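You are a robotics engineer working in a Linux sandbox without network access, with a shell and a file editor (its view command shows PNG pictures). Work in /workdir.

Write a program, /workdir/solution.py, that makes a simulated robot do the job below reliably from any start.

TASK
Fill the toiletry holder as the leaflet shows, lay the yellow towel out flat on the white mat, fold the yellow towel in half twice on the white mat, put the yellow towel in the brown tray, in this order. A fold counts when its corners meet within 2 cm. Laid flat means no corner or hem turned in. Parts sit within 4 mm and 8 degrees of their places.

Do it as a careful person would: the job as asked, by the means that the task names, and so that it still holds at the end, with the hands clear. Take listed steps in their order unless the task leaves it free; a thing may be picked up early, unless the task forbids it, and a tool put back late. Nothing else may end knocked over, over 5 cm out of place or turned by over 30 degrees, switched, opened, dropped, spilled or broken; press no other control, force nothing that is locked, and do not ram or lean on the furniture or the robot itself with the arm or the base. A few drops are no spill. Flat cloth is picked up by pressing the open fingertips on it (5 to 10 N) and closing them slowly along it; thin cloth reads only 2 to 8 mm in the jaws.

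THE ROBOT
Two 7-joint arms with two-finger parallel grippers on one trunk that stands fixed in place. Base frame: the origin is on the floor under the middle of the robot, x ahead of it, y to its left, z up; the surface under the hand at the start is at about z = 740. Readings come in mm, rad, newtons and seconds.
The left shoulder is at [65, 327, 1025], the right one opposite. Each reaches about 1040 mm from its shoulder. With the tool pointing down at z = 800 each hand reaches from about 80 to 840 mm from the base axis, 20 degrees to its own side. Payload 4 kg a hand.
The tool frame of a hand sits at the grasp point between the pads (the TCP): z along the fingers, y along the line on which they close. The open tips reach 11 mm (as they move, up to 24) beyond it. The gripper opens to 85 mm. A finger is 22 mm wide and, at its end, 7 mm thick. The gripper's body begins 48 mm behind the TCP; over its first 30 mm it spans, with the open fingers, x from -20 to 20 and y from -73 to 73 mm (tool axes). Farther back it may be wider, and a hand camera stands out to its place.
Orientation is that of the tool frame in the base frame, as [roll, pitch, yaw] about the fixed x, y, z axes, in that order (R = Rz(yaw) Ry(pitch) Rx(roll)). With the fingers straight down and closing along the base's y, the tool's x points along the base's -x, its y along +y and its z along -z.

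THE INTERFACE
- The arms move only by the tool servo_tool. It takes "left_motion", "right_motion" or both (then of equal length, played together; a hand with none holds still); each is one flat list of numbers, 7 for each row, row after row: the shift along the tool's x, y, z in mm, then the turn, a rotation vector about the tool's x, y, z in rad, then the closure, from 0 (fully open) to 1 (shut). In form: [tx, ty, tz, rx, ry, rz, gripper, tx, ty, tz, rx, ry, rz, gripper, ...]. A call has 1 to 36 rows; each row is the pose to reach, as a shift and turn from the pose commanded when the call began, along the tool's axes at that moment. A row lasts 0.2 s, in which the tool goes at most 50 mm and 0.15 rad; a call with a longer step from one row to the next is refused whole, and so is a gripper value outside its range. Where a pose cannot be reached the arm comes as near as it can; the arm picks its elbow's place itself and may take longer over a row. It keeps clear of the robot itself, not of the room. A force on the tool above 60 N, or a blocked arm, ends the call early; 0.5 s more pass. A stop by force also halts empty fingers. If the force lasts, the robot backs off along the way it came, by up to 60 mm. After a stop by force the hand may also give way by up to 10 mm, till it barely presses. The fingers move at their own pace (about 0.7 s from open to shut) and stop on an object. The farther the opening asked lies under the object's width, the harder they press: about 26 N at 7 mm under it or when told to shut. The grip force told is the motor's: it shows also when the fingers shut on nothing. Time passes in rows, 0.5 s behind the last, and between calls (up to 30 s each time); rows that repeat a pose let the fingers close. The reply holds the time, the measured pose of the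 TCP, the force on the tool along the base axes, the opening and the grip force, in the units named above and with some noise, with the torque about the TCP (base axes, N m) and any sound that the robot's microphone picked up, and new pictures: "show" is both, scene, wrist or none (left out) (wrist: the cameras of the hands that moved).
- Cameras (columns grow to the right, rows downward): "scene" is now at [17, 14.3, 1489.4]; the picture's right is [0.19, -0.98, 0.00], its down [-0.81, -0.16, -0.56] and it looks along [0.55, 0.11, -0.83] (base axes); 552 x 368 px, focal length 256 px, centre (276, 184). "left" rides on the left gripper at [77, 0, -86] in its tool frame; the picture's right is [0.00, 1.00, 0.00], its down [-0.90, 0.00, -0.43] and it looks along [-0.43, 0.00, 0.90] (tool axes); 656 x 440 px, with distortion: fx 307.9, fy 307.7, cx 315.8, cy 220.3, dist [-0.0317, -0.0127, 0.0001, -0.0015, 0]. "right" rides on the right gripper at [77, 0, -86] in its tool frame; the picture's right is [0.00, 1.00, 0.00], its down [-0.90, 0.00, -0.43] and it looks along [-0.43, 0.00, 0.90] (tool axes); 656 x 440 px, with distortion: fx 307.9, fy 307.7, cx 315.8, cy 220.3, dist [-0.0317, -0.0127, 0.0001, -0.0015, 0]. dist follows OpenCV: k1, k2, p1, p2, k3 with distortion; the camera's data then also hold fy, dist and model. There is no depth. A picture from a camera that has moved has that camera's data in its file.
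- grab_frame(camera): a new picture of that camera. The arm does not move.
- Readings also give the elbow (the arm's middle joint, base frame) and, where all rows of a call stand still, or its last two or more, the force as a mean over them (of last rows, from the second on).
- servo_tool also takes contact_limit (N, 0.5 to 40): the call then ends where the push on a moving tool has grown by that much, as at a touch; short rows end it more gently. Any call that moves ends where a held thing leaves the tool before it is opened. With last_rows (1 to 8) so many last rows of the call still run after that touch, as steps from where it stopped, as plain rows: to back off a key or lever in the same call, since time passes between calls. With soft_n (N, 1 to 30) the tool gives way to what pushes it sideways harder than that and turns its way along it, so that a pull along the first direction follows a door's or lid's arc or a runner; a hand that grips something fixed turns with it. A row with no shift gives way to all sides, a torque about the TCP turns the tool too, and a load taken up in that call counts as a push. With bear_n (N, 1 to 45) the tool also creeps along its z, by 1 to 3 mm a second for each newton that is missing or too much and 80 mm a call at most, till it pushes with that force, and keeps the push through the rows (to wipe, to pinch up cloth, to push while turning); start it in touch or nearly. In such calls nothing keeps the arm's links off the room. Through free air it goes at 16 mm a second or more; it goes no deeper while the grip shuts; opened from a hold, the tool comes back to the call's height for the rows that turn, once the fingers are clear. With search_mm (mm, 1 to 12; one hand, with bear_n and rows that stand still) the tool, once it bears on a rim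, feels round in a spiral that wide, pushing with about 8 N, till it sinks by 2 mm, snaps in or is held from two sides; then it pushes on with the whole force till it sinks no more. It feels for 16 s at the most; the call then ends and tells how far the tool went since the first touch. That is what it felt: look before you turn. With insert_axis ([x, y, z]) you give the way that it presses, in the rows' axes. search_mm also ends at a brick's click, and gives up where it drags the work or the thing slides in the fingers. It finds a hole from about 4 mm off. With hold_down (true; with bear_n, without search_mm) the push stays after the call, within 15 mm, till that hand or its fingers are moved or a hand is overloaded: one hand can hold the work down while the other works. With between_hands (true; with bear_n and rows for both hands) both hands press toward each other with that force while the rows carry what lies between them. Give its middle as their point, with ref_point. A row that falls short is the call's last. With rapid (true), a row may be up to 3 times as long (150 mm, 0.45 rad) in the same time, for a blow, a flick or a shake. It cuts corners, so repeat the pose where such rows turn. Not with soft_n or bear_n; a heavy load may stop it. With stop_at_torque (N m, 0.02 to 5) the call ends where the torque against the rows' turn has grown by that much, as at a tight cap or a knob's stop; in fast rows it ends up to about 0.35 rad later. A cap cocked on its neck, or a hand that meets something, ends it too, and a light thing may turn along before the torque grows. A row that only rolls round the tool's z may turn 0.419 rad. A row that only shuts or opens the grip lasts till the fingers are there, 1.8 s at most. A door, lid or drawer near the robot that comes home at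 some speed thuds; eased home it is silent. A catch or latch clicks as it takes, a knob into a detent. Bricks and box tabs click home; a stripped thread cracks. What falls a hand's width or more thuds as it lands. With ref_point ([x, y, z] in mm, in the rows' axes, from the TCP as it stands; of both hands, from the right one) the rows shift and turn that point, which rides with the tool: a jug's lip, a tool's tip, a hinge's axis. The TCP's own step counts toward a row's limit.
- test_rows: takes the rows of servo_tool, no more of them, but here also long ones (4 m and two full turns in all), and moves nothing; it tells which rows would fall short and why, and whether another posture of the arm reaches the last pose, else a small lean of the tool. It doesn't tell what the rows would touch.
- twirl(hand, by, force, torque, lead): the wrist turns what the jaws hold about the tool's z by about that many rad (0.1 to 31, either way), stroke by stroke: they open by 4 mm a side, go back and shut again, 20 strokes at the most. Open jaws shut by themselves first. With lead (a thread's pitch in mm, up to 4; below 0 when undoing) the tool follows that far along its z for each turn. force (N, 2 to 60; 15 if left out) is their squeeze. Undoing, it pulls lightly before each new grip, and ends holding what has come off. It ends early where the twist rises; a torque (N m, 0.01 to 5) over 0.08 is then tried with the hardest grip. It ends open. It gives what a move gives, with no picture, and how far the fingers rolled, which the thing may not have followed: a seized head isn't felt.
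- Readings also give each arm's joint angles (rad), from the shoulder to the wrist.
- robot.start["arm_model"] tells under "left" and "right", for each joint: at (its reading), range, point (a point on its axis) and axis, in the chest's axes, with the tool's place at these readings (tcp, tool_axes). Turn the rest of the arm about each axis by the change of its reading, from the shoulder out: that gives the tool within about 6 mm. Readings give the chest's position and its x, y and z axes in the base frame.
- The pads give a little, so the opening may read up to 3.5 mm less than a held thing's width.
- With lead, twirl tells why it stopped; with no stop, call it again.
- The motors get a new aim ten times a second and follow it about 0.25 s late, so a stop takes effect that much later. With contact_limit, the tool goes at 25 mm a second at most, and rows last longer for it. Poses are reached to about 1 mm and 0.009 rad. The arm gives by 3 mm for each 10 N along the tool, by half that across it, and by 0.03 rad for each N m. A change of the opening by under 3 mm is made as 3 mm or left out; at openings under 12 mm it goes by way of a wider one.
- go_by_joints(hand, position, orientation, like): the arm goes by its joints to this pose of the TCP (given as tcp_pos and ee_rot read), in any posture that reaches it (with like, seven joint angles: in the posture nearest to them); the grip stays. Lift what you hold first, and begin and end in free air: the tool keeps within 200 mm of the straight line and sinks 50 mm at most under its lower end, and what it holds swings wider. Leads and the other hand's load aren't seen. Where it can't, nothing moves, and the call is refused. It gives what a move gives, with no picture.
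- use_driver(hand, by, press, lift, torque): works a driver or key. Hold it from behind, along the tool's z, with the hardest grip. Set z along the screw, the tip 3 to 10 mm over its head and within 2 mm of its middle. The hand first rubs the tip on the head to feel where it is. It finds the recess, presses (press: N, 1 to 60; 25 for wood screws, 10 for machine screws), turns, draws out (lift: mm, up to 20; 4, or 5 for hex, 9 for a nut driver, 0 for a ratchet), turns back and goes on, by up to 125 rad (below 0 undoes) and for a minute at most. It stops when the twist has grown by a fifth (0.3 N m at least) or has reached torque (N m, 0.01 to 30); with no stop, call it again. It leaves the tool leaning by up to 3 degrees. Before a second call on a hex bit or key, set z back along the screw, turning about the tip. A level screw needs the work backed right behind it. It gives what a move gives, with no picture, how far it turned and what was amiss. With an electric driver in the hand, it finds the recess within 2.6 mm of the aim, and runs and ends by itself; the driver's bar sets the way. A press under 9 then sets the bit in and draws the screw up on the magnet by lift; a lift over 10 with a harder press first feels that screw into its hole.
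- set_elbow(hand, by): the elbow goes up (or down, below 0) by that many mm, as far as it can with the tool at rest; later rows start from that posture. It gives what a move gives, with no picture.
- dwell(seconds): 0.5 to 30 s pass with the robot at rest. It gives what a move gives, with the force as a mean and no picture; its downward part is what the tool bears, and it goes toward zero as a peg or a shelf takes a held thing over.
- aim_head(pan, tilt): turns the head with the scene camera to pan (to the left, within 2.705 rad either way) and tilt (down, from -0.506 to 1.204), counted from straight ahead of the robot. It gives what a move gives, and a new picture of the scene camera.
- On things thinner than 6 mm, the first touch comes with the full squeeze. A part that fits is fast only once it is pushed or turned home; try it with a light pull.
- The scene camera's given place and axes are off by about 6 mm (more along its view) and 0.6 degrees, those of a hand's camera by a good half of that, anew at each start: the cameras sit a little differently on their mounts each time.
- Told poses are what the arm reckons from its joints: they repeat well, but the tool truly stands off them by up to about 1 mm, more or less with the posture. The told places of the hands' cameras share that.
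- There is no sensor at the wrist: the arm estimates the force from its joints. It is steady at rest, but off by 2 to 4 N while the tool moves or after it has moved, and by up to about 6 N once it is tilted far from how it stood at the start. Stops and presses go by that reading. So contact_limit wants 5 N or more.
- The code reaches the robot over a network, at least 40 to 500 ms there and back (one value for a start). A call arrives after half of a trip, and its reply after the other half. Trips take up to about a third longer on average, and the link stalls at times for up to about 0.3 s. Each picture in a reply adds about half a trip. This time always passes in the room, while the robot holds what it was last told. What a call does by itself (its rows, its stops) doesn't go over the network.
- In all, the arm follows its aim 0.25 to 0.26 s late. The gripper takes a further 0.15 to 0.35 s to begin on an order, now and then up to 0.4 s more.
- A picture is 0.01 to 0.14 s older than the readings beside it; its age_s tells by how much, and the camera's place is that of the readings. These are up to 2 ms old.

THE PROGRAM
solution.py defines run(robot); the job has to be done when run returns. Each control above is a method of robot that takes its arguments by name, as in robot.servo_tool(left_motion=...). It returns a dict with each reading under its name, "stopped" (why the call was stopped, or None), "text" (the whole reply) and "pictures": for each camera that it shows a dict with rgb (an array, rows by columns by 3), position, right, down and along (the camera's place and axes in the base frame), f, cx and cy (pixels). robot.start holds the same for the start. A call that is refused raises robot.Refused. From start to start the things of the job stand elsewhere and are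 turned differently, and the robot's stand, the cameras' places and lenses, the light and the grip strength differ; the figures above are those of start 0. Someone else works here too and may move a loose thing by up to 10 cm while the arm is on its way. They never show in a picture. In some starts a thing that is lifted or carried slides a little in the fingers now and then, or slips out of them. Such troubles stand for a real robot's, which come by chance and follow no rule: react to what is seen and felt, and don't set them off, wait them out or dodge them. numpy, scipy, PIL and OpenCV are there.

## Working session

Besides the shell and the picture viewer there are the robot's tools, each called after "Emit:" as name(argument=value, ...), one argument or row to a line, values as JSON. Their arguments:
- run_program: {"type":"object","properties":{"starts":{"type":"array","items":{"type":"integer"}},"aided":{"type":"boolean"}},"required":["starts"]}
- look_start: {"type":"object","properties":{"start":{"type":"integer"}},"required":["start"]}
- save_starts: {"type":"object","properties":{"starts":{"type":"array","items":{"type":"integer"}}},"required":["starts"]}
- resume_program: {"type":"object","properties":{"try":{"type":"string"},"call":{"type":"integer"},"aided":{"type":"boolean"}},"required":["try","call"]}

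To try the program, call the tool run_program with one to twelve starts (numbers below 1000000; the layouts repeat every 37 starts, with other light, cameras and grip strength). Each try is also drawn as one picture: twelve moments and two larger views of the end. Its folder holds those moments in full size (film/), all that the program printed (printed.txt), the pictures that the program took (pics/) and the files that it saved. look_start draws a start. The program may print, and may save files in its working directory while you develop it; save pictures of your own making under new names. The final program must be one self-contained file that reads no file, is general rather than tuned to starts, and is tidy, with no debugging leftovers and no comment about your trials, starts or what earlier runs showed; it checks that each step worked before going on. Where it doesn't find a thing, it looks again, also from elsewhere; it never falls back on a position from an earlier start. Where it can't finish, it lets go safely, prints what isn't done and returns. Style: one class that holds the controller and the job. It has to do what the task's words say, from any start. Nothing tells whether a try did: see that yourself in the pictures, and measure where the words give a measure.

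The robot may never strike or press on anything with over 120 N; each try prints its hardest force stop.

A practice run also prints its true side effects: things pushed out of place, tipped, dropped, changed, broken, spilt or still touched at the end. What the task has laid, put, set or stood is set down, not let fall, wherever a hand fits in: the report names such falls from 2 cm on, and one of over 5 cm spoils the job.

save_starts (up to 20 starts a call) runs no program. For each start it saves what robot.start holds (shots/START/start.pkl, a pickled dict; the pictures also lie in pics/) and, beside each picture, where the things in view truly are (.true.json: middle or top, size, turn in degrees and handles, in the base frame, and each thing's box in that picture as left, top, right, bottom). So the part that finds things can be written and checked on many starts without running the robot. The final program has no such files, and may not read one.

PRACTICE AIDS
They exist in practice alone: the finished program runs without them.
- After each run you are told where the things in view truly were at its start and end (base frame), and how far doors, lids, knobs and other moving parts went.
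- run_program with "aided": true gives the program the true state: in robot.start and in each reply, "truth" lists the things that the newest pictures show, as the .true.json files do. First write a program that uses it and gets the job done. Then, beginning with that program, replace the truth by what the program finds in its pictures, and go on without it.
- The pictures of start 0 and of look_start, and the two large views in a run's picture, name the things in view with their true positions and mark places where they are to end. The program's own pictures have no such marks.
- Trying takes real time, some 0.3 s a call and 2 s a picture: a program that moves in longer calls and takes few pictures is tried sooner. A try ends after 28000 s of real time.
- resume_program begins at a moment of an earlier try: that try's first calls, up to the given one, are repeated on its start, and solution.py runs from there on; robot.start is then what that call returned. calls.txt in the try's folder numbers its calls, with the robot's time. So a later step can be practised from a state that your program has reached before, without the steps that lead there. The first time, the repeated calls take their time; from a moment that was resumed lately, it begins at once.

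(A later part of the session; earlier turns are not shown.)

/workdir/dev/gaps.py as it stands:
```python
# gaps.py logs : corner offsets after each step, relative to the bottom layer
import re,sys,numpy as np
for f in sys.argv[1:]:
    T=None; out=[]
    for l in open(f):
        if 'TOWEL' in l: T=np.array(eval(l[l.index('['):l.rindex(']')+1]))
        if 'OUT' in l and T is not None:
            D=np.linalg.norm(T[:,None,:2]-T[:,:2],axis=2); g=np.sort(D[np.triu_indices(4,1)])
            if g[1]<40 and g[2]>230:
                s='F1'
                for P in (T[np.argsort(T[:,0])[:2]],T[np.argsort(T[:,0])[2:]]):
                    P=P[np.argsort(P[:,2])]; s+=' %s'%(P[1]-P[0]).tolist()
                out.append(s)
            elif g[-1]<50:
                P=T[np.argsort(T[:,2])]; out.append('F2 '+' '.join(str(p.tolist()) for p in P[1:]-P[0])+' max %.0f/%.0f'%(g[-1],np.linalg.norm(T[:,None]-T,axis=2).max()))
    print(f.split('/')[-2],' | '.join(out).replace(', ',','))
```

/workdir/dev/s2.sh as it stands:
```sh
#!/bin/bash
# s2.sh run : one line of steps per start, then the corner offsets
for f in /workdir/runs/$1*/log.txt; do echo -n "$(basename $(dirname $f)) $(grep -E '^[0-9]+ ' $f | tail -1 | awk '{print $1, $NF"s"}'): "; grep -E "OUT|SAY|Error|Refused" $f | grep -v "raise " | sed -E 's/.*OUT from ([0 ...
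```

Emit:
run_program(
  starts=[75,76,77,78,79,80,81,82,83,84,85,86],
  aided=true,
)

```text
start 75: the program ran to its end; ended at 445 s after 215 calls; force stops 0; side effects: none; picture: runs/082_start75/film.png
truly, at the start (base frame, mm): toiletry holder middle [518.0, 423.0, 754.0], turned -90.0 degrees; orange hair wash bottle middle [627.0, 405.0, 783.0], turned 125.0 degrees; green hair balm bottle middle [794.0, 452.0, 783.0], turned -11.0 degrees; blue shower gel bottle middle [730.0, 315.0, 783.0], turned -57.0 degrees; purple hand cream bottle middle [641.0, 342.0, 783.0], turned -34.0 degrees; red bath foam bottle middle [729.0, 477.0, 783.0], turned 102.0 degrees; pink soap bar middle [794.0, 344.0, 762.0], turned -143.0 degrees; yellow towel middle [531.0, -301.0, 752.0], its own corners [[444.0, -203.0, 743.0], [535.0, -474.0, 745.0], [610.0, -386.0, 743.0], [531.0, -134.0, 761.0]], 46% lying open; white mat top [630.0, 100.0, 742.0], turned -90.0 degrees; brown tray top [768.0, -243.0, 745.0], turned -92.0 degrees
truly, at the end (base frame, mm): toiletry holder middle [518.0, 423.0, 754.0], turned -90.0 degrees; orange hair wash bottle middle [546.0, 477.0, 791.0], turned 134.0 degrees; green hair balm bottle middle [546.0, 424.0, 791.0], turned -20.0 degrees; blue shower gel bottle middle [546.0, 369.0, 791.0], turned -67.0 degrees; purple hand cream bottle middle [490.0, 477.0, 791.0], turned -25.0 degrees; red bath foam bottle middle [490.0, 423.0, 791.0], turned 92.0 degrees; pink soap bar middle [491.0, 368.0, 770.0], turned -90.0 degrees; yellow towel middle [762.0, -260.0, 761.0], its own corners [[819.0, -310.0, 770.0], [820.0, -330.0, 748.0], [828.0, -327.0, 753.0], [829.0, -318.0, 759.0]], 25% lying open; white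 mat top [630.0, 100.0, 742.0], turned -90.0 degrees; brown tray top [768.0, -243.0, 745.0], turned -92.0 degrees

start 76: the program ran to its end; ended at 469 s after 234 calls; force stops 0; side effects: none; picture: runs/082_start76/film.png
truly, at the start (base frame, mm): toiletry holder middle [404.0, 402.0, 754.0], turned -101.0 degrees; orange hair wash bottle middle [669.0, 343.0, 783.0], turned 16.0 degrees; green hair balm bottle middle [597.0, 391.0, 783.0], turned 157.0 degrees; blue shower gel bottle middle [451.0, 589.0, 783.0], turned 10.0 degrees; purple hand cream bottle middle [576.0, 561.0, 783.0], turned -25.0 degrees; red bath foam bottle middle [680.0, 470.0, 783.0], turned -89.0 degrees; pink soap bar middle [505.0, 535.0, 762.0], turned 165.0 degrees; yellow towel middle [424.0, -325.0, 752.0], its own corners [[338.0, -226.0, 743.0], [426.0, -498.0, 745.0], [502.0, -411.0, 743.0], [425.0, -158.0, 761.0]], 46% lying open; white mat top [530.0, 100.0, 742.0], turned -90.0 degrees; brown tray top [691.0, -243.0, 745.0], turned -59.0 degrees; brown tray middle [691.0, -243.0, 752.0], turned -59.0 degrees; toiletry leaflet middle [881.0, 290.0, 873.0], turned -104.0 degrees
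truly, at the end (base frame, mm): toiletry holder middle [404.0, 402.0, 754.0], turned -101.0 degrees; orange hair wash bottle middle [441.0, 450.0, 791.0], turned 15.0 degrees; green hair balm bottle middle [431.0, 396.0, 791.0], turned 157.0 degrees; blue shower gel bottle middle [422.0, 343.0, 791.0], turned 8.0 degrees; purple hand cream bottle middle [388.0, 461.0, 791.0], turned -24.0 degrees; red bath foam bottle middle [377.0, 406.0, 791.0], turned -89.0 degrees; pink soap bar middle [367.0, 354.0, 770.0], turned 79.0 degrees; yellow towel middle [697.0, -240.0, 762.0], its own corners [[796.0, -253.0, 759.0], [631.0, -256.0, 781.0], [796.0, -248.0, 748.0], [793.0, -249.0, 754.0]], 25% lying open; white mat top [530.0, 100.0, 742.0], turned -90.0 degrees; brown tray top [691.0, -243.0, 745.0], turned -59.0 degrees

start 77: the program ran to its end; ended at 417 s after 228 calls; force stops 0; side effects: none; picture: runs/082_start77/film.png
truly, at the start (base frame, mm): toiletry holder middle [474.0, 494.0, 754.0], turned -98.0 degrees; orange hair wash bottle middle [597.0, 435.0, 783.0], turned -172.0 degrees; green hair balm bottle middle [742.0, 511.0, 783.0], turned -84.0 degrees; blue shower gel bottle middle [530.0, 363.0, 783.0], turned 20.0 degrees; purple hand cream bottle middle [642.0, 490.0, 783.0], turned -91.0 degrees; red bath foam bottle middle [439.0, 359.0, 783.0], turned -142.0 degrees; pink soap bar middle [731.0, 381.0, 762.0], turned 117.0 degrees; yellow towel middle [494.0, -249.0, 752.0], its own corners [[413.0, -146.0, 743.0], [487.0, -422.0, 745.0], [568.0, -339.0, 743.0], [504.0, -82.0, 761.0]], 46% lying open; white mat top [580.0, 150.0, 742.0], turned -90.0 degrees; brown tray top [697.0, -180.0, 745.0], turned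 -93.0 degrees; brown tray middle [697.0, -180.0, 752.0], turned -93.0 degrees
truly, at the end (base frame, mm): toiletry holder middle [475.0, 494.0, 754.0], turned -98.0 degrees; orange hair wash bottle middle [511.0, 542.0, 791.0], turned -170.0 degrees; green hair balm bottle middle [502.0, 490.0, 791.0], turned -85.0 degrees; blue shower gel bottle middle [495.0, 436.0, 791.0], turned 0.0 degrees; purple hand cream bottle middle [456.0, 550.0, 791.0], turned -90.0 degrees; red bath foam bottle middle [448.0, 498.0, 791.0], turned -141.0 degrees; pink soap bar middle [441.0, 444.0, 770.0], turned 82.0 degrees; yellow towel middle [707.0, -187.0, 762.0], its own corners [[756.0, -245.0, 766.0], [769.0, -254.0, 748.0], [772.0, -254.0, 753.0], [776.0, -246.0, 758.0]], 24% lying open; white mat top [580.0, 150.0, 742.0], turned -90.0 degrees; brown tray top [697.0, -180.0, 745.0], turned -93.0 degrees

start 78: the program ran to its end; ended at 473 s after 237 calls; force stops 0; side effects: none; picture: runs/082_start78/film.png
truly, at the start (base frame, mm): toiletry holder middle [446.0, 442.0, 754.0], turned -80.0 degrees; orange hair wash bottle middle [674.0, 420.0, 783.0], turned 168.0 degrees; green hair balm bottle middle [606.0, 421.0, 783.0], turned 175.0 degrees; blue shower gel bottle middle [580.0, 483.0, 783.0], turned 74.0 degrees; purple hand cream bottle middle [672.0, 353.0, 783.0], turned -39.0 degrees; red bath foam bottle middle [500.0, 647.0, 783.0], turned 6.0 degrees; pink soap bar middle [675.0, 601.0, 762.0], turned 26.0 degrees; yellow towel middle [436.0, -255.0, 752.0], its own corners [[362.0, -147.0, 743.0], [419.0, -428.0, 745.0], [504.0, -350.0, 743.0], [456.0, -89.0, 761.0]], 46% lying open; white mat top [530.0, 150.0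, 742.0], turned -90.0 degrees; brown tray top [687.0, -169.0, 745.0], turned -94.0 degrees; toiletry leaflet middle [885.0, 289.0, 873.0], turned -75.0 degrees; brown tray middle [687.0, -169.0, 752.0], turned -94.0 degrees
truly, at the end (base frame, mm): toiletry holder middle [445.0, 441.0, 754.0], turned -80.0 degrees; orange hair wash bottle middle [463.0, 498.0, 791.0], turned 167.0 degrees; green hair balm bottle middle [472.0, 445.0, 791.0], turned 175.0 degrees; blue shower gel bottle middle [482.0, 393.0, 791.0], turned 77.0 degrees; purple hand cream bottle middle [409.0, 490.0, 791.0], turned -40.0 degrees; red bath foam bottle middle [418.0, 437.0, 791.0], turned 8.0 degrees; pink soap bar middle [426.0, 384.0, 770.0], turned 99.0 degrees; yellow towel middle [695.0, -176.0, 761.0], its own corners [[755.0, -250.0, 760.0], [755.0, -248.0, 772.0], [749.0, -244.0, 748.0], [752.0, -244.0, 754.0]], 24% lying open; white mat top [530.0, 150.0, 742.0], turned -90.0 degrees; brown tray top [687.0, -169.0, 745.0], turned -94.0 degrees

start 79: the program ran to its end; ended at 601 s after 273 calls; force stops 0; side effects: none; picture: runs/082_start79/film.png
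truly, at the start (base frame, mm): toiletry holder middle [431.0, 295.0, 754.0], turned -93.0 degrees; orange hair wash bottle middle [496.0, 467.0, 783.0], turned -150.0 degrees; green hair balm bottle middle [662.0, 368.0, 783.0], turned -120.0 degrees; blue shower gel bottle middle [536.0, 191.0, 783.0], turned -69.0 degrees; purple hand cream bottle middle [672.0, 475.0, 783.0], turned 10.0 degrees; red bath foam bottle middle [634.0, 217.0, 783.0], turned 110.0 degrees; pink soap bar middle [575.0, 483.0, 762.0], turned -93.0 degrees; yellow towel middle [431.0, -392.0, 752.0], its own corners [[345.0, -293.0, 743.0], [434.0, -565.0, 745.0], [510.0, -478.0, 743.0], [432.0, -225.0, 761.0]], 46% lying open; white mat top [530.0, 0.0, 742.0], turned -90.0 degrees; brown tray top [704.0, -338.0, 745.0], turned -79.0 degrees; brown tray middle [704.0, -338.0, 752.0], turned -79.0 degrees
truly, at the end (base frame, mm): toiletry holder middle [431.0, 295.0, 754.0], turned -93.0 degrees; orange hair wash bottle middle [462.0, 348.0, 791.0], turned -139.0 degrees; green hair balm bottle middle [459.0, 293.0, 791.0], turned -116.0 degrees; blue shower gel bottle middle [457.0, 240.0, 791.0], turned -62.0 degrees; purple hand cream bottle middle [407.0, 350.0, 791.0], turned 19.0 degrees; red bath foam bottle middle [404.0, 296.0, 791.0], turned 111.0 degrees; pink soap bar middle [401.0, 243.0, 770.0], turned -93.0 degrees; yellow towel middle [697.0, -344.0, 764.0], its own corners [[768.0, -400.0, 748.0], [769.0, -396.0, 759.0], [751.0, -393.0, 748.0], [753.0, -391.0, 753.0]], 22% lying open; white mat top [530.0, 0.0, 742.0], turned -90.0 degrees; brown tray top [704.0, -338.0, 745.0], turned -79.0 degrees; brown tray middle [704.0, -338.0, 752.0], turned -79.0 degrees

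start 80: the program ran to its end; ended at 539 s after 258 calls; force stops 0; side effects: none; picture: runs/082_start80/film.png
truly, at the start (base frame, mm): toiletry holder middle [611.0, 237.0, 756.0], turned 3.0 degrees; orange hair wash bottle middle [699.0, 360.0, 783.0], turned 160.0 degrees; green hair balm bottle middle [746.0, 241.0, 783.0], turned -79.0 degrees; blue shower gel bottle middle [489.0, 368.0, 783.0], turned 160.0 degrees; purple hand cream bottle middle [780.0, 343.0, 783.0], turned 81.0 degrees; red bath foam bottle middle [651.0, 437.0, 783.0], turned -149.0 degrees; pink soap bar middle [581.0, 429.0, 762.0], turned -167.0 degrees; yellow towel middle [532.0, -364.0, 752.0], its own corners [[448.0, -263.0, 743.0], [530.0, -537.0, 745.0], [608.0, -452.0, 743.0], [537.0, -197.0, 761.0]], 46% lying open; white mat top [630.0, 50.0, 742.0], turned -90.0 degrees; brown tray top [826.0, -282.0, 745.0], turned -105.0 degrees; brown tray middle [826.0, -282.0, 752.0], turned -105.0 degrees
truly, at the end (base frame, mm): toiletry holder middle [611.0, 281.0, 755.0], turned 3.0 degrees; orange hair wash bottle middle [555.0, 306.0, 792.0], turned 165.0 degrees; green hair balm bottle middle [609.0, 310.0, 792.0], turned -75.0 degrees; blue shower gel bottle middle [664.0, 313.0, 791.0], turned 164.0 degrees; purple hand cream bottle middle [558.0, 250.0, 793.0], turned 84.0 degrees; red bath foam bottle middle [613.0, 254.0, 793.0], turned -143.0 degrees; pink soap bar middle [666.0, 256.0, 772.0], turned -178.0 degrees; yellow towel middle [820.0, -290.0, 760.0], its own corners [[886.0, -367.0, 748.0], [873.0, -362.0, 754.0], [885.0, -361.0, 759.0], [854.0, -369.0, 765.0]], 26% lying open; white mat top [630.0, 50.0, 742.0], turned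 -90.0 degrees; brown tray top [826.0, -282.0, 745.0], turned -105.0 degrees

start 81: the program ran to its end; ended at 648 s after 314 calls; force stops 0; side effects: none; picture: runs/082_start81/film.png
truly, at the start (base frame, mm): toiletry holder middle [576.0, 314.0, 755.0], turned 84.0 degrees; orange hair wash bottle middle [709.0, 294.0, 783.0], turned 155.0 degrees; green hair balm bottle middle [581.0, 469.0, 783.0], turned 73.0 degrees; blue shower gel bottle middle [675.0, 455.0, 783.0], turned -119.0 degrees; purple hand cream bottle middle [775.0, 455.0, 783.0], turned 103.0 degrees; red bath foam bottle middle [731.0, 391.0, 783.0], turned -118.0 degrees; pink soap bar middle [513.0, 462.0, 762.0], turned 2.0 degrees; yellow towel middle [524.0, -350.0, 752.0], its own corners [[441.0, -249.0, 743.0], [521.0, -523.0, 745.0], [600.0, -439.0, 743.0], [530.0, -183.0, 761.0]], 46% lying open; white mat top [630.0, 50.0, 742.0], turned -90.0 degrees; brown tray top [830.0, -277.0, 745.0], turned -71.0 degrees
truly, at the end (base frame, mm): toiletry holder middle [577.0, 343.0, 754.0], turned 85.0 degrees; orange hair wash bottle middle [545.0, 292.0, 791.0], turned 161.0 degrees; green hair balm bottle middle [549.0, 346.0, 791.0], turned 84.0 degrees; blue shower gel bottle middle [554.0, 400.0, 791.0], turned -113.0 degrees; purple hand cream bottle middle [600.0, 287.0, 791.0], turned -168.0 degrees; red bath foam bottle middle [605.0, 341.0, 791.0], turned -113.0 degrees; pink soap bar middle [611.0, 395.0, 770.0], turned 85.0 degrees; yellow towel middle [834.0, -290.0, 764.0], its own corners [[912.0, -322.0, 780.0], [899.0, -328.0, 748.0], [911.0, -327.0, 751.0], [914.0, -320.0, 760.0]], 23% lying open; white mat top [630.0, 50.0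, 742.0], turned -90.0 degrees; brown tray top [830.0, -277.0, 745.0], turned -71.0 degrees

start 82: the program ran to its end; ended at 493 s after 236 calls; force stops 0; side effects: none; picture: runs/082_start82/film.png
truly, at the start (base frame, mm): toiletry holder middle [527.0, 390.0, 754.0], turned -89.0 degrees; orange hair wash bottle middle [679.0, 474.0, 783.0], turned 176.0 degrees; green hair balm bottle middle [790.0, 437.0, 783.0], turned -39.0 degrees; blue shower gel bottle middle [728.0, 362.0, 783.0], turned -169.0 degrees; purple hand cream bottle middle [483.0, 523.0, 783.0], turned -46.0 degrees; red bath foam bottle middle [658.0, 397.0, 783.0], turned -168.0 degrees; pink soap bar middle [667.0, 322.0, 762.0], turned -55.0 degrees; yellow towel middle [524.0, -274.0, 752.0], its own corners [[444.0, -170.0, 743.0], [515.0, -447.0, 745.0], [597.0, -365.0, 743.0], [536.0, -107.0, 761.0]], 45% lying open; white mat top [630.0, 100.0, 742.0], turned -90.0 degrees; brown tray top [757.0, -203.0, 745.0], turned -91.0 degrees; brown tray middle [757.0, -203.0, 752.0], turned -91.0 degrees
truly, at the end (base frame, mm): toiletry holder middle [527.0, 391.0, 754.0], turned -89.0 degrees; orange hair wash bottle middle [554.0, 446.0, 791.0], turned -174.0 degrees; green hair balm bottle middle [555.0, 392.0, 791.0], turned -48.0 degrees; blue shower gel bottle middle [555.0, 337.0, 791.0], turned -176.0 degrees; purple hand cream bottle middle [498.0, 443.0, 791.0], turned -59.0 degrees; red bath foam bottle middle [499.0, 390.0, 791.0], turned -179.0 degrees; pink soap bar middle [500.0, 336.0, 770.0], turned -89.0 degrees; yellow towel middle [747.0, -215.0, 759.0], its own corners [[818.0, -275.0, 748.0], [821.0, -269.0, 753.0], [824.0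, -277.0, 758.0], [803.0, -284.0, 769.0]], 26% lying open; white mat top [630.0, 100.0, 742.0], turned -90.0 degrees; brown tray top [757.0, -203.0, 745.0], turned -91.0 degrees

start 83: the program ran to its end; ended at 478 s after 235 calls; force stops 0; side effects: none; picture: runs/082_start83/film.png
truly, at the start (base frame, mm): toiletry holder middle [418.0, 437.0, 754.0], turned -96.0 degrees; orange hair wash bottle middle [522.0, 516.0, 783.0], turned 142.0 degrees; green hair balm bottle middle [669.0, 502.0, 783.0], turned 115.0 degrees; blue shower gel bottle middle [594.0, 389.0, 783.0], turned 134.0 degrees; purple hand cream bottle middle [441.0, 615.0, 783.0], turned -1.0 degrees; red bath foam bottle middle [586.0, 517.0, 783.0], turned -130.0 degrees; pink soap bar middle [681.0, 389.0, 762.0], turned -74.0 degrees; yellow towel middle [425.0, -203.0, 752.0], its own corners [[352.0, -94.0, 743.0], [405.0, -375.0, 745.0], [492.0, -299.0, 743.0], [447.0, -37.0, 761.0]], 46% lying open; white mat top [530.0, 150.0, 742.0], turned -90.0 degrees; brown tray top [666.0, -206.0, 745.0], turned -78.0 degrees; toiletry leaflet middle [873.0, 282.0, 873.0], turned -92.0 degrees
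truly, at the end (base frame, mm): toiletry holder middle [418.0, 437.0, 754.0], turned -96.0 degrees; orange hair wash bottle middle [452.0, 487.0, 791.0], turned 147.0 degrees; green hair balm bottle middle [447.0, 433.0, 791.0], turned 120.0 degrees; blue shower gel bottle middle [441.0, 380.0, 791.0], turned 138.0 degrees; purple hand cream bottle middle [397.0, 493.0, 791.0], turned 3.0 degrees; red bath foam bottle middle [391.0, 439.0, 791.0], turned -125.0 degrees; pink soap bar middle [385.0, 386.0, 770.0], turned -96.0 degrees; yellow towel middle [671.0, -208.0, 762.0], its own corners [[750.0, -262.0, 757.0], [747.0, -257.0, 771.0], [743.0, -253.0, 748.0], [741.0, -259.0, 753.0]], 23% lying open; white mat top [530.0, 150.0, 742.0], turned -90.0 degrees; brown tray top [666.0, -206.0, 745.0], turned -78.0 degrees

start 84: the program ran to its end; ended at 461 s after 240 calls; force stops 0; side effects: none; picture: runs/082_start84/film.png
truly, at the start (base frame, mm): toiletry holder middle [517.0, 342.0, 756.0], turned -84.0 degrees; orange hair wash bottle middle [669.0, 465.0, 783.0], turned 67.0 degrees; green hair balm bottle middle [456.0, 495.0, 783.0], turned 157.0 degrees; blue shower gel bottle middle [400.0, 411.0, 783.0], turned 111.0 degrees; purple hand cream bottle middle [680.0, 375.0, 783.0], turned -26.0 degrees; red bath foam bottle middle [575.0, 493.0, 783.0], turned -80.0 degrees; pink soap bar middle [592.0, 570.0, 762.0], turned 114.0 degrees; yellow towel middle [427.0, -203.0, 752.0], its own corners [[346.0, -100.0, 743.0], [421.0, -376.0, 745.0], [501.0, -293.0, 743.0], [436.0, -36.0, 761.0]], 46% lying open; white mat top [530.0, 150.0, 742.0], turned -90.0 degrees; brown tray top [661.0, -197.0, 745.0], turned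 -79.0 degrees; brown tray middle [661.0, -197.0, 752.0], turned -79.0 degrees
truly, at the end (base frame, mm): toiletry holder middle [517.0, 383.0, 755.0], turned -85.0 degrees; orange hair wash bottle middle [540.0, 439.0, 791.0], turned 60.0 degrees; green hair balm bottle middle [545.0, 385.0, 792.0], turned 152.0 degrees; blue shower gel bottle middle [549.0, 331.0, 793.0], turned 106.0 degrees; purple hand cream bottle middle [485.0, 435.0, 792.0], turned -32.0 degrees; red bath foam bottle middle [490.0, 381.0, 792.0], turned -85.0 degrees; pink soap bar middle [494.0, 328.0, 772.0], turned 95.0 degrees; yellow towel middle [670.0, -198.0, 763.0], its own corners [[640.0, -171.0, 786.0], [751.0, -254.0, 748.0], [753.0, -247.0, 755.0], [743.0, -250.0, 760.0]], 25% lying open; white mat top [530.0, 150.0, 742.0], turned -90.0 degrees; brown tray top [661.0, -197.0, 745.0], turned -79.0 degrees

start 85: the program ran to its end; ended at 466 s after 216 calls; force stops 0; side effects: none; picture: runs/082_start85/film.png
truly, at the start (base frame, mm): toiletry holder middle [413.0, 466.0, 754.0], turned -84.0 degrees; orange hair wash bottle middle [724.0, 381.0, 783.0], turned -82.0 degrees; green hair balm bottle middle [590.0, 643.0, 783.0], turned -76.0 degrees; blue shower gel bottle middle [515.0, 349.0, 783.0], turned -158.0 degrees; purple hand cream bottle middle [536.0, 453.0, 783.0], turned 40.0 degrees; red bath foam bottle middle [670.0, 368.0, 783.0], turned 108.0 degrees; pink soap bar middle [636.0, 436.0, 762.0], turned -120.0 degrees; yellow towel middle [447.0, -202.0, 752.0], its own corners [[368.0, -98.0, 743.0], [438.0, -375.0, 745.0], [519.0, -293.0, 743.0], [459.0, -35.0, 761.0]], 46% lying open; white mat top [530.0, 150.0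, 742.0], turned -90.0 degrees; brown tray top [724.0, -168.0, 745.0], turned -91.0 degrees
truly, at the end (base frame, mm): toiletry holder middle [413.0, 466.0, 754.0], turned -84.0 degrees; orange hair wash bottle middle [435.0, 523.0, 791.0], turned -86.0 degrees; green hair balm bottle middle [440.0, 469.0, 791.0], turned -80.0 degrees; blue shower gel bottle middle [448.0, 416.0, 791.0], turned -163.0 degrees; purple hand cream bottle middle [379.0, 517.0, 791.0], turned 34.0 degrees; red bath foam bottle middle [385.0, 463.0, 791.0], turned 102.0 degrees; pink soap bar middle [392.0, 410.0, 770.0], turned -84.0 degrees; yellow towel middle [727.0, -174.0, 761.0], its own corners [[794.0, -237.0, 764.0], [795.0, -239.0, 748.0], [793.0, -239.0, 753.0], [797.0, -236.0, 758.0]], 24% lying open; white mat top [530.0, 150.0, 742.0], turned -90.0 degrees; brown tray top [724.0, -168.0, 745.0], turned -91.0 degrees

start 86: the program ran to its end; ended at 530 s after 241 calls; force stops 0; side effects: none; picture: runs/082_start86/film.png
truly, at the start (base frame, mm): toiletry holder middle [447.0, 357.0, 756.0], turned -111.0 degrees; orange hair wash bottle middle [579.0, 377.0, 783.0], turned -167.0 degrees; green hair balm bottle middle [730.0, 449.0, 783.0], turned 66.0 degrees; blue shower gel bottle middle [386.0, 587.0, 783.0], turned 97.0 degrees; purple hand cream bottle middle [498.0, 539.0, 783.0], turned 116.0 degrees; red bath foam bottle middle [703.0, 374.0, 783.0], turned 99.0 degrees; pink soap bar middle [675.0, 463.0, 762.0], turned 102.0 degrees; yellow towel middle [437.0, -248.0, 752.0], its own corners [[361.0, -142.0, 743.0], [423.0, -421.0, 745.0], [507.0, -341.0, 743.0], [454.0, -82.0, 761.0]], 45% lying open; white mat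 top [530.0, 150.0, 742.0], turned -90.0 degrees; brown tray top [686.0, -182.0, 745.0], turned -100.0 degrees; brown tray middle [686.0, -182.0, 752.0], turned -100.0 degrees
truly, at the end (base frame, mm): toiletry holder middle [449.0, 398.0, 755.0], turned -114.0 degrees; orange hair wash bottle middle [497.0, 436.0, 792.0], turned -162.0 degrees; green hair balm bottle middle [474.0, 387.0, 792.0], turned 71.0 degrees; blue shower gel bottle middle [452.0, 338.0, 793.0], turned 102.0 degrees; purple hand cream bottle middle [445.0, 460.0, 791.0], turned 104.0 degrees; red bath foam bottle middle [424.0, 411.0, 792.0], turned 104.0 degrees; pink soap bar middle [403.0, 361.0, 772.0], turned 66.0 degrees; yellow towel middle [697.0, -189.0, 761.0], its own corners [[743.0, -262.0, 763.0], [729.0, -262.0, 748.0], [743.0, -264.0, 751.0], [749.0, -264.0, 756.0]], 23% lying open; white mat top [530.0, 150.0, 742.0], turned -90.0 degrees; brown tray top [686.0, -182.0, 745.0], turned -100.0 degrees
```

```bash
cd /workdir; dev/s2.sh 082 | cut -c1-260; for f in runs/082*/log.txt; do echo $(basename $(dirname $f)); grep -E "REL|TRC" $f | cut -c1-130; done
```

```text
082_start75 215 1000s: 124:0.43,164x328,- 142:0.96,296x296,0 162:0.51,304x150,1 181:0.25,154x150,2 201:0.25,158x160,- 207:0.25,157x161,- !Done. 
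082_start76 234 1159s: 124:0.43,164x329,- 144:0.78,300x252,- 161:0.97,294x295,0 181:0.50,306x148,1 200:0.25,158x151,2 220:0.24,146x155,2 226:0.24,146x154,2 !Done. 
082_start77 228 922s: !a move ended early: stopped in row 4 (left hand): the held thing left the tool; the commanded pose is now the 139:0.43,164x328,- 156:0.97,298x296,0 175:0.51,300x151,1 194:0.25,156x149,2 214:0.23,142x154,- 220:0.23,142x155,- !Done. 
082_start78 237 1193s: 126:0.43,163x328,- 144:0.80,299x257,- 164:0.97,294x295,0 184:0.50,307x149,1 203:0.26,156x152,2 223:0.25,147x159,2 229:0.25,147x159,2 !Done. 
082_start79 273 1336s: !the orange has slid in the fingers. 145:0.43,164x329,- 163:0.62,289x220,- 181:0.73,286x251,- 201:0.97,296x296,0 220:0.50,305x150,1 239:0.27,162x152,2 259:0.23,141x157,- 265:0.23,141x157,- !Done. 
082_start80 258 1230s: 133:0.43,164x329,- 153:0.80,295x260,- 170:0.96,293x297,0 190:0.50,308x146,1 !the towel has not come along: stopped in row 5 (left hand): the held thing left the tool; the commanded pose  205:0.48,303x147,1 224:0.27,162x150,2 244:0.26,156
082_start81 314 1306s: !a move ended early: stopped in row 10 (left hand): the held thing left the tool; the commanded pose is now th !a move ended early: stopped in row 17 (left hand): the held thing left the tool; the commanded pose is now th !a move ended e
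082_start82 236 1220s: 124:0.43,164x328,- 142:0.85,298x282,- 160:0.96,291x299,0 181:0.50,310x145,1 202:0.27,158x155,2 222:0.26,154x155,2 228:0.26,154x155,2 !Done. 
082_start83 235 1132s: 126:0.43,158x340,- 143:0.92,294x293,- 161:0.97,294x295,0 181:0.50,308x149,1 201:0.26,157x150,2 221:0.23,137x154,2 227:0.23,136x154,2 !Done. 
082_start84 240 1034s: 131:0.42,156x344,- 148:0.57,309x225,- 167:0.98,296x298,0 187:0.51,303x149,1 206:0.25,154x148,2 226:0.25,148x155,2 232:0.25,147x155,2 !Done. 
082_start85 216 988s: 126:0.43,164x330,- 143:0.97,295x295,0 162:0.51,304x152,1 182:0.26,153x152,2 202:0.24,140x160,2 208:0.24,140x159,2 !Done. 
082_start86 241 1045s: !the red has slid in the fingers. 152:0.43,164x328,- 169:0.96,294x299,0 188:0.52,306x151,1 207:0.25,153x151,2 227:0.23,143x158,- 233:0.23,144x159,- !Done. 
082_start75 F1 [14,3,18] [11,0,7] | F2 [11,-1,6] [11,4,11] [-9,6,19] max 21/25 | F2 [8,3,5] [9,12,11] [-1,20,22] max 20/30 | F2 [8,3,5] [9,12,11] [-1,20,22] max 20/30
082_start76 F1 [13,-1,16] [6,3,15]
082_start77 F1 [8,3,15] [7,-2,7] | F2 [6,-1,6] [7,6,11] [-12,6,19] max 19/23 | F2 [3,0,5] [7,8,10] [-13,9,18] max 20/24 | F2 [3,0,5] [7,8,10] [-13,9,18] max 20/24
082_start78 F1 [12,2,14] [6,2,13] | F2 [6,1,5] [10,-2,11] [3,-3,27] max 10/27 | F2 [3,0,6] [6,-6,12] [6,-4,24] max 8/25 | F2 [3,0,6] [6,-6,12] [6,-4,24] max 8/25
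082_start79 F1 [9,2,17] [5,1,14] | F2 [5,-1,5] [19,-6,10] [7,-3,25] max 20/26 | F2 [-17,7,0] [-15,9,5] [1,4,11] max 18/21 | F2 [-17,7,0] [-15,9,5] [1,4,11] max 18/21
082_start80 F1 [8,2,16] [3,4,20] | F1 [2,1,10] [2,7,19] | F2 [3,3,7] [16,8,11] [-15,-1,29] max 32/37 | F2 [-13,5,6] [-1,6,11] [-32,-2,17] max 32/36 | F2 [-13,5,6] [-1,6,11] [-32,-2,17] max 32/36
082_start81 F1 [16,2,16] [14,-1,7] | F2 [13,-1,4] [17,2,10] [6,-1,24] max 17/25 | F2 [11,1,3] [15,8,11] [13,5,32] max 17/35 | F2 [12,1,3] [15,8,12] [13,6,32] max 17/35
082_start82 F1 [7,3,16] [8,9,19] | F2 [5,4,4] [10,-5,8] [-11,-10,20] max 22/27 | F2 [3,6,5] [6,-2,10] [-15,-9,21] max 23/28 | F2 [3,6,5] [6,-2,10] [-15,-9,21] max 23/28
082_start83 F1 [14,0,14] [8,2,15] | F2 [8,-1,6] [17,-4,8] [7,2,28] max 17/29 | F2 [-2,-6,5] [7,-9,9] [4,-4,23] max 11/24 | F2 [-2,-6,5] [7,-9,9] [4,-4,23] max 11/24
082_start84 F1 [13,3,14] [10,2,10]
082_start85 F1 [13,2,16] [11,0,7] | F2 [9,1,5] [15,3,11] [-7,1,19] max 22/23 | F2 [-2,0,5] [2,3,10] [-1,2,16] max 5/16 | F2 [-2,0,5] [2,3,10] [-1,2,16] max 5/16
082_start86 F1 [14,3,16] [11,0,7] | F2 [10,0,5] [13,1,11] [3,0,17] max 13/17 | F2 [14,-2,3] [20,-2,8] [14,0,15] max 20/22 | F2 [14,-2,3] [20,-2,8] [14,0,15] max 20/22
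082_start75
  REL before box [154.0, 150.0] [[11, -1], [11, 4], [-9, 6]] [5, 11, 16, 24] max 21
  TRC jaws w20 z16 [ 2. 20.] F8 [[24, -52, 5], [35, -51, 11], [36, -45, 17], [29, -37, 22]]
  TRC haul w14 z118 [14.  6.] F0 [[11, -63, 92], [25, -60, 103], [24, -56, 112], [23, -38, 135]]
  TRC haul w14 z126 [15. -1.] F-0 [[9, -66, 109], [24, -62, 119], [23, -56, 127], [21, -36, 148]]
  TRC haul w12 z25 [3. 0.] F7 [[21, -69, 13], [26, -65, 18], [27, -57, 23], [25, -35, 41]]
  TRC jaws w78 z13 [3. 0.] F2 [[13, -68, 11], [22, -65, 16], [24, -57, 23], [14, -46, 36]]
  REL n0 tray box [158.0, 160.0] [[8, 2], [10, 11], [2, 20]] [8, 13, 19, 30] max 20
082_start76
  REL before box [158.0, 151.0] [[6, 0], [8, -4], [-114, 102]] [5, 11, 17, 38] max 162
  TRC jaws w20 z16 [-0.  1.] F8 [[32, -51, 5], [30, -48, 11], [32, -53, 15], [-61, 38, 35]]
  TRC haul w15 z119 [2. 1.] F0 [[8, -52, 82], [19, -51, 105], [21, -57, 111], [-46, 43, 81]]
  TRC haul w15 z125 [13.  8.] F-0 [[13, -53, 87], [19, -54, 110], [16, -57, 117], [-36, 37, 75]]
  TRC haul w13 z27 [-0. -0.] F11 [[39, -50, 8], [36, -42, 29], [30, -47, 37], [-63, 28, 43]]
  TRC jaws w78 z14 [-0. -0.] F3 [[14, -52, 8], [20, -45, 24], [14, -57, 36], [-91, 29, 43]]
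  REL n0 tray box [146.0, 155.0] [[-3, 1], [-3, -4], [-136, 94]] [8, 14, 19, 41] max 165
082_start77
  REL before box [156.0, 149.0] [[6, -1], [7, 6], [-12, 6]] [5, 11, 16, 24] max 19
  TRC jaws w19 z15 [ 1. 13.] F9 [[27, -49, 5], [35, -48, 10], [39, -39, 13], [24, -41, 26]]
  TRC haul w16 z119 [10.  6.] F-1 [[21, -53, 100], [29, -52, 107], [29, -47, 113], [20, -37, 137]]
  TRC haul w16 z125 [15. -1.] F-2 [[21, -56, 112], [29, -54, 121], [29, -48, 126], [18, -35, 148]]
  TRC haul w15 z26 [1. 0.] F8 [[26, -57, 13], [30, -57, 19], [30, -49, 23], [23, -37, 45]]
  TRC jaws w78 z12 [-0.  0.] F2 [[43, -56, 8], [46, -56, 13], [51, -48, 18], [30, -47, 27]]
  REL n0 tray box [142.0, 154.0] [[3, 0], [8, 7], [-12, 10]] [8, 13, 18, 26] max 20
082_start78
  REL before box [156.0, 152.0] [[6, 1], [10, -2], [3, -3]] [5, 10, 16, 32] max 10
  TRC jaws w20 z16 [0. 1.] F8 [[17, -49, 5], [23, -48, 8], [30, -52, 13], [37, -47, 23]]
  TRC haul w16 z117 [5. 3.] F-2 [[12, -46, 92], [22, -46, 100], [29, -49, 105], [37, -46, 123]]
  TRC haul w16 z126 [15. -1.] F-1 [[17, -49, 106], [25, -47, 114], [31, -50, 121], [35, -46, 139]]
  TRC haul w14 z25 [0. 0.] F7 [[27, -42, 9], [28, -42, 16], [33, -47, 22], [39, -44, 32]]
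  TRC jaws w78 z13 [-0. -0.] F-0 [[38, -50, 8], [42, -50, 14], [45, -55, 19], [47, -54, 29]]
  REL n0 tray box [147.0, 159.0] [[3, 0], [6, -6], [6, -4]] [8, 14, 20, 32] max 8
082_start79
  REL before box [162.0, 152.0] [[5, -1], [19, -5], [7, -3]] [5, 10, 15, 30] max 20
  TRC jaws w19 z14 [0. 0.] F9 [[19, -46, 5], [24, -45, 8], [38, -48, 4], [35, -45, 16]]
  TRC haul w15 z119 [-0. -0.] F-1 [[7, -42, 100], [14, -44, 105], [27, -49, 105], [31, -43, 119]]
  TRC haul w14 z125 [15.  3.] F-1 [[12, -47, 107], [19, -45, 114], [30, -51, 116], [30, -44, 131]]
  TRC haul w13 z25 [-0.  0.] F7 [[27, -39, 11], [26, -37, 16], [40, -37, 18], [39, -37, 27]]
  TRC jaws w78 z13 [-0.  0.] F2 [[5, -45, 8], [6, -43, 14], [17, -55, 11], [16, -53, 28]]
  REL n0 tray box [141.0, 157.0] [[2, 2], [15, -10], [17, -7]] [8, 13, 8, 19] max 18
082_start80
  REL before box [162.0, 150.0] [[3, 3], [16, 7], [-15, 0]] [5, 12, 16, 34] max 32
  TRC jaws w19 z13 [0. 6.] F9 [[31, -54, 5], [27, -48, 14], [35, -43, 11], [14, -52, 47]]
  TRC haul w16 z120 [7. 3.] F-1 [[21, -59, 111], [23, -49, 126], [29, -45, 122], [8, -52, 157]]
  TRC haul w15 z125 [15. -4.] F-0 [[24, -58, 120], [25, -47, 136], [31, -42, 133], [5, -48, 166]]
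  TRC haul w14 z25 [12.  1.] F6 [[34, -52, 21], [26, -46, 31], [31, -43, 32], [6, -50, 65]]
  TRC jaws w79 z16 [12.  1.] F3 [[36, -54, 8], [25, -50, 16], [36, -47, 16], [-8, -56, 41]]
  REL n0 tray box [156.0, 158.0] [[-14, 3], [-2, 6], [-31, -6]] [8, 14, 19, 25] max 32
082_start81
  REL before box [155.0, 151.0] [[13, -1], [17, 2], [6, -1]] [5, 9, 15, 29] max 17
  TRC jaws w20 z17 [ 1. 19.] F9 [[15, -50, 5], [25, -52, 5], [31, -47, 10], [30, -49, 26]]
  TRC haul w17 z119 [12.  5.] F-1 [[12, -54, 118], [22, -56, 119], [25, -52, 123], [22, -48, 139]]
  TRC haul w17 z127 [17.  4.] F-3 [[9, -56, 132], [19, -58, 134], [22, -54, 138], [18, -46, 152]]
  TRC haul w15 z28 [14.  1.] F8 [[14, -58, 30], [22, -59, 34], [23, -53, 40], [21, -45, 57]]
  TRC jaws w78 z17 [14.  0.] F2 [[14, -55, 21], [22, -58, 25], [24, -52, 31], [19, -50, 48]]
  REL n0 tray box [136.0, 165.0] [[10, -4], [17, 1], [14, -1]] [8, 11, 19, 40] max 17
082_start82
  REL before box [158.0, 155.0] [[5, 4], [10, -5], [-11, -10]] [5, 9, 13, 25] max 22
  TRC jaws w21 z15 [ 2. 16.] F9 [[7, -52, 8], [14, -49, 7], [26, -56, 6], [31, -50, 35]]
  TRC haul w17 z120 [11.  5.] F-0 [[2, -53, 115], [13, -50, 114], [20, -58, 120], [23, -48, 149]]
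  TRC haul w17 z125 [15. -0.] F1 [[2, -53, 125], [13, -50, 125], [20, -57, 132], [21, -45, 160]]
  TRC haul w16 z24 [2. 0.] F5 [[-5, -54, 18], [14, -50, 18], [22, -58, 26], [29, -43, 54]]
  TRC jaws w78 z13 [2. 0.] F2 [[27, -56, 8], [30, -49, 13], [33, -57, 18], [15, -61, 36]]
  REL n0 tray box [154.0, 155.0] [[3, 6], [6, -2], [-15, -8]] [8, 13, 18, 29] max 23
082_start83
  REL before box [157.0, 150.0] [[8, -1], [17, -3], [7, 2]] [5, 11, 13, 33] max 17
  TRC jaws w21 z15 [0. 2.] F9 [[13, -46, 5], [21, -48, 6], [34, -50, 4], [35, -44, 19]]
  TRC haul w19 z118 [5. 3.] F0 [[11, -45, 96], [22, -48, 105], [33, -49, 102], [34, -43, 124]]
  TRC haul w19 z124 [15.  3.] F1 [[10, -46, 103], [22, -51, 115], [30, -53, 113], [31, -45, 137]]
  TRC haul w16 z26 [ 0. -0.] F9 [[25, -39, 10], [27, -42, 16], [36, -44, 19], [37, -41, 31]]
  TRC jaws w79 z13 [-0. -0.] F2 [[38, -45, 8], [35, -52, 14], [43, -56, 18], [42, -50, 30]]
  REL n0 tray box [137.0, 154.0] [[-4, -5], [4, -11], [3, -5]] [8, 13, 17, 31] max 11
082_start84
  REL before box [154.0, 148.0] [[10, 2], [9, 6], [-102, 95]] [5, 12, 20, 31] max 145
  TRC jaws w19 z15 [-0.  0.] F8 [[33, -52, 5], [38, -50, 11], [34, -45, 17], [-34, 32, 33]]
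  TRC haul w14 z119 [3. 1.] F-2 [[10, -55, 85], [21, -53, 97], [22, -50, 112], [-31, 41, 118]]
  TRC haul w14 z124 [15.  3.] F-2 [[16, -56, 92], [26, -53, 106], [25, -50, 121], [-29, 41, 115]]
  TRC haul w12 z26 [-0.  0.] F8 [[36, -55, 9], [35, -51, 20], [24, -49, 27], [-33, 32, 39]]
  TRC jaws w78 z13 [-0.  0.] F2 [[31, -58, 8], [37, -51, 17], [26, -51, 23], [-61, 36, 37]]
  REL n0 tray box [148.0, 155.0] [[4, 6], [-7, 6], [-90, 106]] [8, 15, 20, 46] max 139
082_start85
  REL before box [153.0, 152.0] [[9, 1], [15, 3], [-7, 1]] [5, 10, 16, 24] max 22
  TRC jaws w20 z15 [-0.  0.] F8 [[15, -48, 4], [24, -51, 7], [31, -48, 11], [25, -47, 22]]
  TRC haul w15 z118 [4. 3.] F-0 [[3, -49, 87], [16, -51, 97], [20, -49, 101], [26, -44, 125]]
  TRC haul w14 z125 [15. -0.] F0 [[7, -50, 97], [19, -53, 109], [22, -50, 114], [23, -44, 139]]
  TRC haul w12 z27 [ 0. -0.] F8 [[22, -54, 8], [23, -53, 14], [24, -50, 19], [24, -43, 32]]
  TRC jaws w78 z12 [-0.  0.] F1 [[32, -56, 8], [30, -56, 14], [34, -53, 18], [30, -54, 25]]
  REL n0 tray box [140.0, 160.0] [[-2, 0], [2, 3], [-1, 2]] [8, 13, 18, 24] max 5
082_start86
  REL before box [153.0, 151.0] [[10, 0], [13, 1], [3, 0]] [5, 10, 16, 22] max 13
  TRC jaws w19 z16 [-0.  0.] F8 [[18, -52, 5], [31, -51, 6], [38, -47, 9], [32, -46, 18]]
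  TRC haul w16 z120 [4. 2.] F1 [[12, -51, 96], [22, -52, 95], [31, -53, 101], [31, -45, 119]]
  TRC haul w16 z124 [15. -3.] F1 [[16, -51, 103], [26, -52, 104], [31, -53, 111], [31, -44, 130]]
  TRC haul w15 z27 [1. 0.] F9 [[22, -51, 10], [30, -53, 13], [35, -53, 17], [29, -47, 28]]
  TRC jaws w78 z12 [0. 0.] F2 [[27, -52, 8], [40, -53, 11], [46, -53, 15], [41, -51, 23]]
  REL n0 tray box [143.0, 158.0] [[14, -1], [20, 0], [14, 1]] [8, 11, 16, 23] max 20
```

```bash
cd /workdir; python3 dev/f2.py 078 080 082; python3 dev/f1.py 2 082
```

```text
38 187 Nb=3 w 6.4 | pre -14, -1  -4,  6 | shut   0, -1   0, 23 | air  -2,  0   0, 23 | down   0,  0   0, 23 | half   2, 18  11, 20 | end -16
39 172 Nb=0 w 4.4 | pre -16, -2   0,  6 | shut   1, 12   2, 19 | air   0, 12   1, 18 | down   1, 11   2, 18 | half   4,  4  14, 11 | end -14
42 244 Nb=0 w 6.7 | pre -17, -3  -2,  3 | shut   0,  0   1, 21 | air  -2,  0   0, 21 | down   2,  0   1, 21 | half  -8,  3  12, 22 | end -6
43 183 Nb=0 w 7.6 | pre -16, -2  -1,  5 | shut   0,  4   0, 22 | air  -1,  5   0, 23 | down   0,  5  -1, 23 | half  -9,  5  11, 29 | end -7
44 217 Nb=3 w 6.5 | pre -15, -3  -7,  5 | shut   0, -1   0, 23 | air  -1,  0   0, 22 | down   1, -1   0, 22 | half   3, 20  11, 22 | end -17
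47 198 Nb=1 w 6.9 | pre -17, -1  -3,  4 | shut   3, -1   4, 17 | air  -2,  0   0, 17 | down   0,  0   1, 17 | half  -7, 26   8, 34 | end -14
48 193 Nb=1 w 6.6 | pre -17, -3 -11,  2 | shut   0,  1  -1, 25 | air  -1,  1   0, 25 | down   0,  0  -1, 25 | half   5, 22  10, 28 | end -19
49 178 Nb=0 w 6.5 | pre -16, -2  -1,  6 | shut   0,  0   2, 19 | air  -1,  0   1, 19 | down   1,  0   2, 18 | half  -8,  0  13, 16 | end -4
50 175 Nb=0 w 4.8 | pre -15,  0   3,  4 | shut   0,  6   2, 14 | air  -1,  5   1, 13 | down   1,  5   2, 13 | half  -2,  0  12,  3 | end -10
51 190 Nb=1 w 6.3 | pre -17, -2  -6,  4 | shut   0,  0   2, 17 | air  -2,  0   0, 19 | down   1,  0   1, 19 | half   0, 23  10, 18 | end -13
52 207 Nb=1 w 6.4 | pre -16, -3  -5,  6 | shut   1,  0   1, 21 | air  -1,  0   0, 22 | down   2,  0   1, 21 | half   4, 23  12, 22 | end -14
54 186 Nb=1 w 3.5 | pre -17, -2  -6,  3 | shut   2,  1   0, 21 | air  -1,  1   0, 21 | down   2,  1   0, 21 | half  -3,  3  12, 16 | end -28
55 182 Nb=0 w 7.2 | pre -12, -3   3,  6 | shut   2,  0   5, 14 | air  -1,  0   2, 14 | down   1,  0   4, 14 | half  -8,  2  14, 16 | end -5
57 192 Nb=1 w 6.8 | pre -13, -2   2,  2 | shut   1,  0   3, 11 | air  -2, -1   0, 10 | down   1,  0   2, 11 | half  -8,  1  12, 16 | end -7
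58 208 Nb=1 w 4.8 | pre -14, -3  -4,  0 | shut   0,  0   4, 10 | air  -2, -1   1, 10 | down   1, -1   3, 10 | half -10,  1  -1,  6 | end 0
61 192 Nb=0 w 7.3 | pre -13, -3   1,  5 | shut   1, -1   4, 15 | air  -1,  0   3, 15 | down   1,  0   3, 15 | half  -8,  2  13, 17 | end -3
63 188 Nb=1 w 5.6 | pre -13, -3  -5,  4 | shut   3, -2   2, 18 | air  -2, -2   0, 18 | down   1, -2   0, 18 | half  -9,  2  11, 22 | end -21
65 225 Nb=1 w 7.2 | pre -15, -4  -1,  3 | shut   0, -2   4, 14 | air  -2, -2   1, 15 | down   1, -2   2, 14 | half  -8,  3  12, 19 | end -6
67 171 Nb=0 w 6.4 | pre -13, -3   3,  5 | shut   1, -1   3, 14 | air  -2, -1   2, 14 | down   2, -1   4, 14 | half  -8,  0  13, 16 | end -5
68 264 Nb=1 w 4.3 | pre -12, -2  -2,  3 | shut   2, -2   4, 13 | air  -1, -1   1, 12 | down   2, -2   3, 13 | half -10, -2  13, 16 | end -18
69 207 Nb=1 w 5.9 | pre -13, -3   2,  2 | shut   1,  0   4, 11 | air  -1,  0   0, 11 | down   1,  0   2, 11 | half  -9,  0  14, 14 | end -7
71 171 Nb=0 w 6.5 | pre -13, -3   4,  4 | shut   1,  0   4, 14 | air  -1,  0   2, 13 | down   1,  0   3, 14 | half  -9,  0  13, 13 | end -3
72 187 Nb=1 w 3.8 | pre -11, -2   1,  3 | shut   2,  0   2, 10 | air  -1,  0   0, 10 | down   2,  0   1, 11 | half   1,  1  14, -1 | end -12
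74 175 Nb=0 w 6.9 | pre -15, -4  -2,  6 | shut   0, -2   2, 19 | air  -1, -3   1, 19 | down   1, -2   1, 20 | half  -9,  0  13, 15 | end -7
75 171 Nb=0 w 3.6 | pre -12, -2   0,  6 | shut   3,  0   1, 16 | air   0,  0   0, 16 | down   2,  0   0, 16 | half  -2,  5  12, 16 | end -20
76 190 Nb=1 w 2.4 | pre -14, -3  -1,  3 | shut   1, -2   1, 11 | air -68,-40   0, 11 | down -80, 18   2, 11 | half -94, 16  12, 14 | end -117
77 184 Nb=0 w 3.9 | pre -13,  0  -4,  7 | shut   1,  3   0, 20 | air  -1,  4   0, 20 | down   1,  4   0, 20 | half   0,  8  12, 18 | end -19
78 193 Nb=1 w 6.5 | pre -13, -3  -3,  4 | shut   1, -2   3, 15 | air  -1, -1   0, 14 | down   1, -2   1, 14 | half  -8,  3  13, 15 | end -7
79 229 Nb=1 w 6.5 | pre -14, -3  -6,  7 | shut   0, -1   0, 24 | air  -2, -1   0, 23 | down   1, -1   0, 23 | half  -9,  1   7, 22 | end -12
80 214 Nb=3 w 4.8 | pre  -8, -2  -6,  6 | shut  -7,  1  -7, 14 | air   0, -4   0, 25 | down   2, -4   0, 24 | half -10, -2  11, 30 | end -31
81 270 Nb=0 w 7.1 | pre -13, -2   2,  5 | shut   1,  0   4, 15 | air  -1,  0   2, 14 | down   1, -1   4, 14 | half  -8,  0  13, 16 | end -11
82 190 Nb=3 w 4.1 | pre  -8, -2  -1,  5 | shut   1,  1   2, 14 | air  -1,  2   0, 10 | down   2,  2   1, 10 | half  -6,  0  13, 16 | end -21
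83 190 Nb=1 w 6.4 | pre -14, -3   0,  3 | shut   0, -3   3, 13 | air  -2, -2   1, 12 | down   1, -2   3, 13 | half  -3, 23  11, 22 | end -10
84 196 Nb=0 w 3.9 | pre -14, -3  -1,  5 | shut   1, -1   0, 18 | air -69,-45   0, 18 | down -88, 12   0, 18 | half -95, 10  13, 11 | end -110
85 171 Nb=0 w 4.4 | pre -15, -3  -1,  7 | shut   3,  1   2, 18 | air  -1,  1   0, 18 | down   2,  2   0, 19 | half  -4,  0  12, 19 | end -22
86 197 Nb=0 w 6.0 | pre -12, -2   1,  6 | shut   2,  4   1, 18 | air   0,  4   0, 18 | down   2,  5   0, 18 | half  -8, 10  11, 20 | end -10
75 rot   0 Nb=0 near  14,  3 far  11,  0 seen  17,  4 seen-Ft   6,  3 slid   2,  1 => Ft  11, -1 Nt  11,  4 Nb  -9,  6 z 19
76 rot  -1 Nb=1 near  13, -1 far   6,  3 seen  14,  9 seen-Ft   8,  6 slid   5, -1 => Ft   6,  0 Nt   8, -4 Nb -112,105 z 33
77 rot   0 Nb=0 near   8,  3 far   7, -2 seen  12,  3 seen-Ft   5,  4 slid   3,  1 => Ft   6, -1 Nt   7,  6 Nb -12,  6 z 19
78 rot   0 Nb=1 near  12,  2 far   6,  2 seen  11,  8 seen-Ft   6,  5 slid  -1, -1 => Ft   6,  1 Nt  10, -2 Nb   3, -3 z 27
79 rot  -1 Nb=1 near   9,  2 far   5,  1 seen  13,  6 seen-Ft   8,  5 slid   1,  0 => Ft   5, -1 Nt  19, -5 Nb   7, -3 z 25
80 rot   0 Nb=3 near   2,  1 far   2,  7 seen   7, -2 seen-Ft   4, -9 slid  14,  5 => Ft   3,  3 Nt  16,  8 Nb -15, -1 z 29
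81 rot   1 Nb=0 near  16,  2 far  14, -1 seen  18,  0 seen-Ft   4,  2 slid   5,  0 => Ft  13, -1 Nt  17,  2 Nb   6, -1 z 24
82 rot   0 Nb=3 near   7,  3 far   8,  9 seen  13,  1 seen-Ft   6, -9 slid  -2,  2 => Ft   5,  4 Nt  10, -5 Nb -11,-10 z 20
83 rot  -1 Nb=1 near  14,  0 far   8,  2 seen  16, 10 seen-Ft   8,  6 slid   2,  0 => Ft   8, -1 Nt  17, -4 Nb   7,  2 z 28
84 rot   0 Nb=0 near  13,  3 far  10,  2 seen  16,  8 seen-Ft   6,  6 slid  -1, -2 => Ft  10,  2 Nt   9,  6 Nb -101, 96 z 26
85 rot   0 Nb=0 near  13,  2 far  11,  0 seen  14,  4 seen-Ft   5,  4 slid   1, -1 => Ft   9,  1 Nt  15,  3 Nb  -7,  1 z 19
86 rot   1 Nb=0 near  14,  3 far  11,  0 seen  15,  3 seen-Ft   4,  2 slid   4,  1 => Ft  10,  0 Nt  13,  1 Nb   3,  0 z 17
```

```bash
cd /workdir; python3 dev/cl.py mat 082
```

```text
24
```

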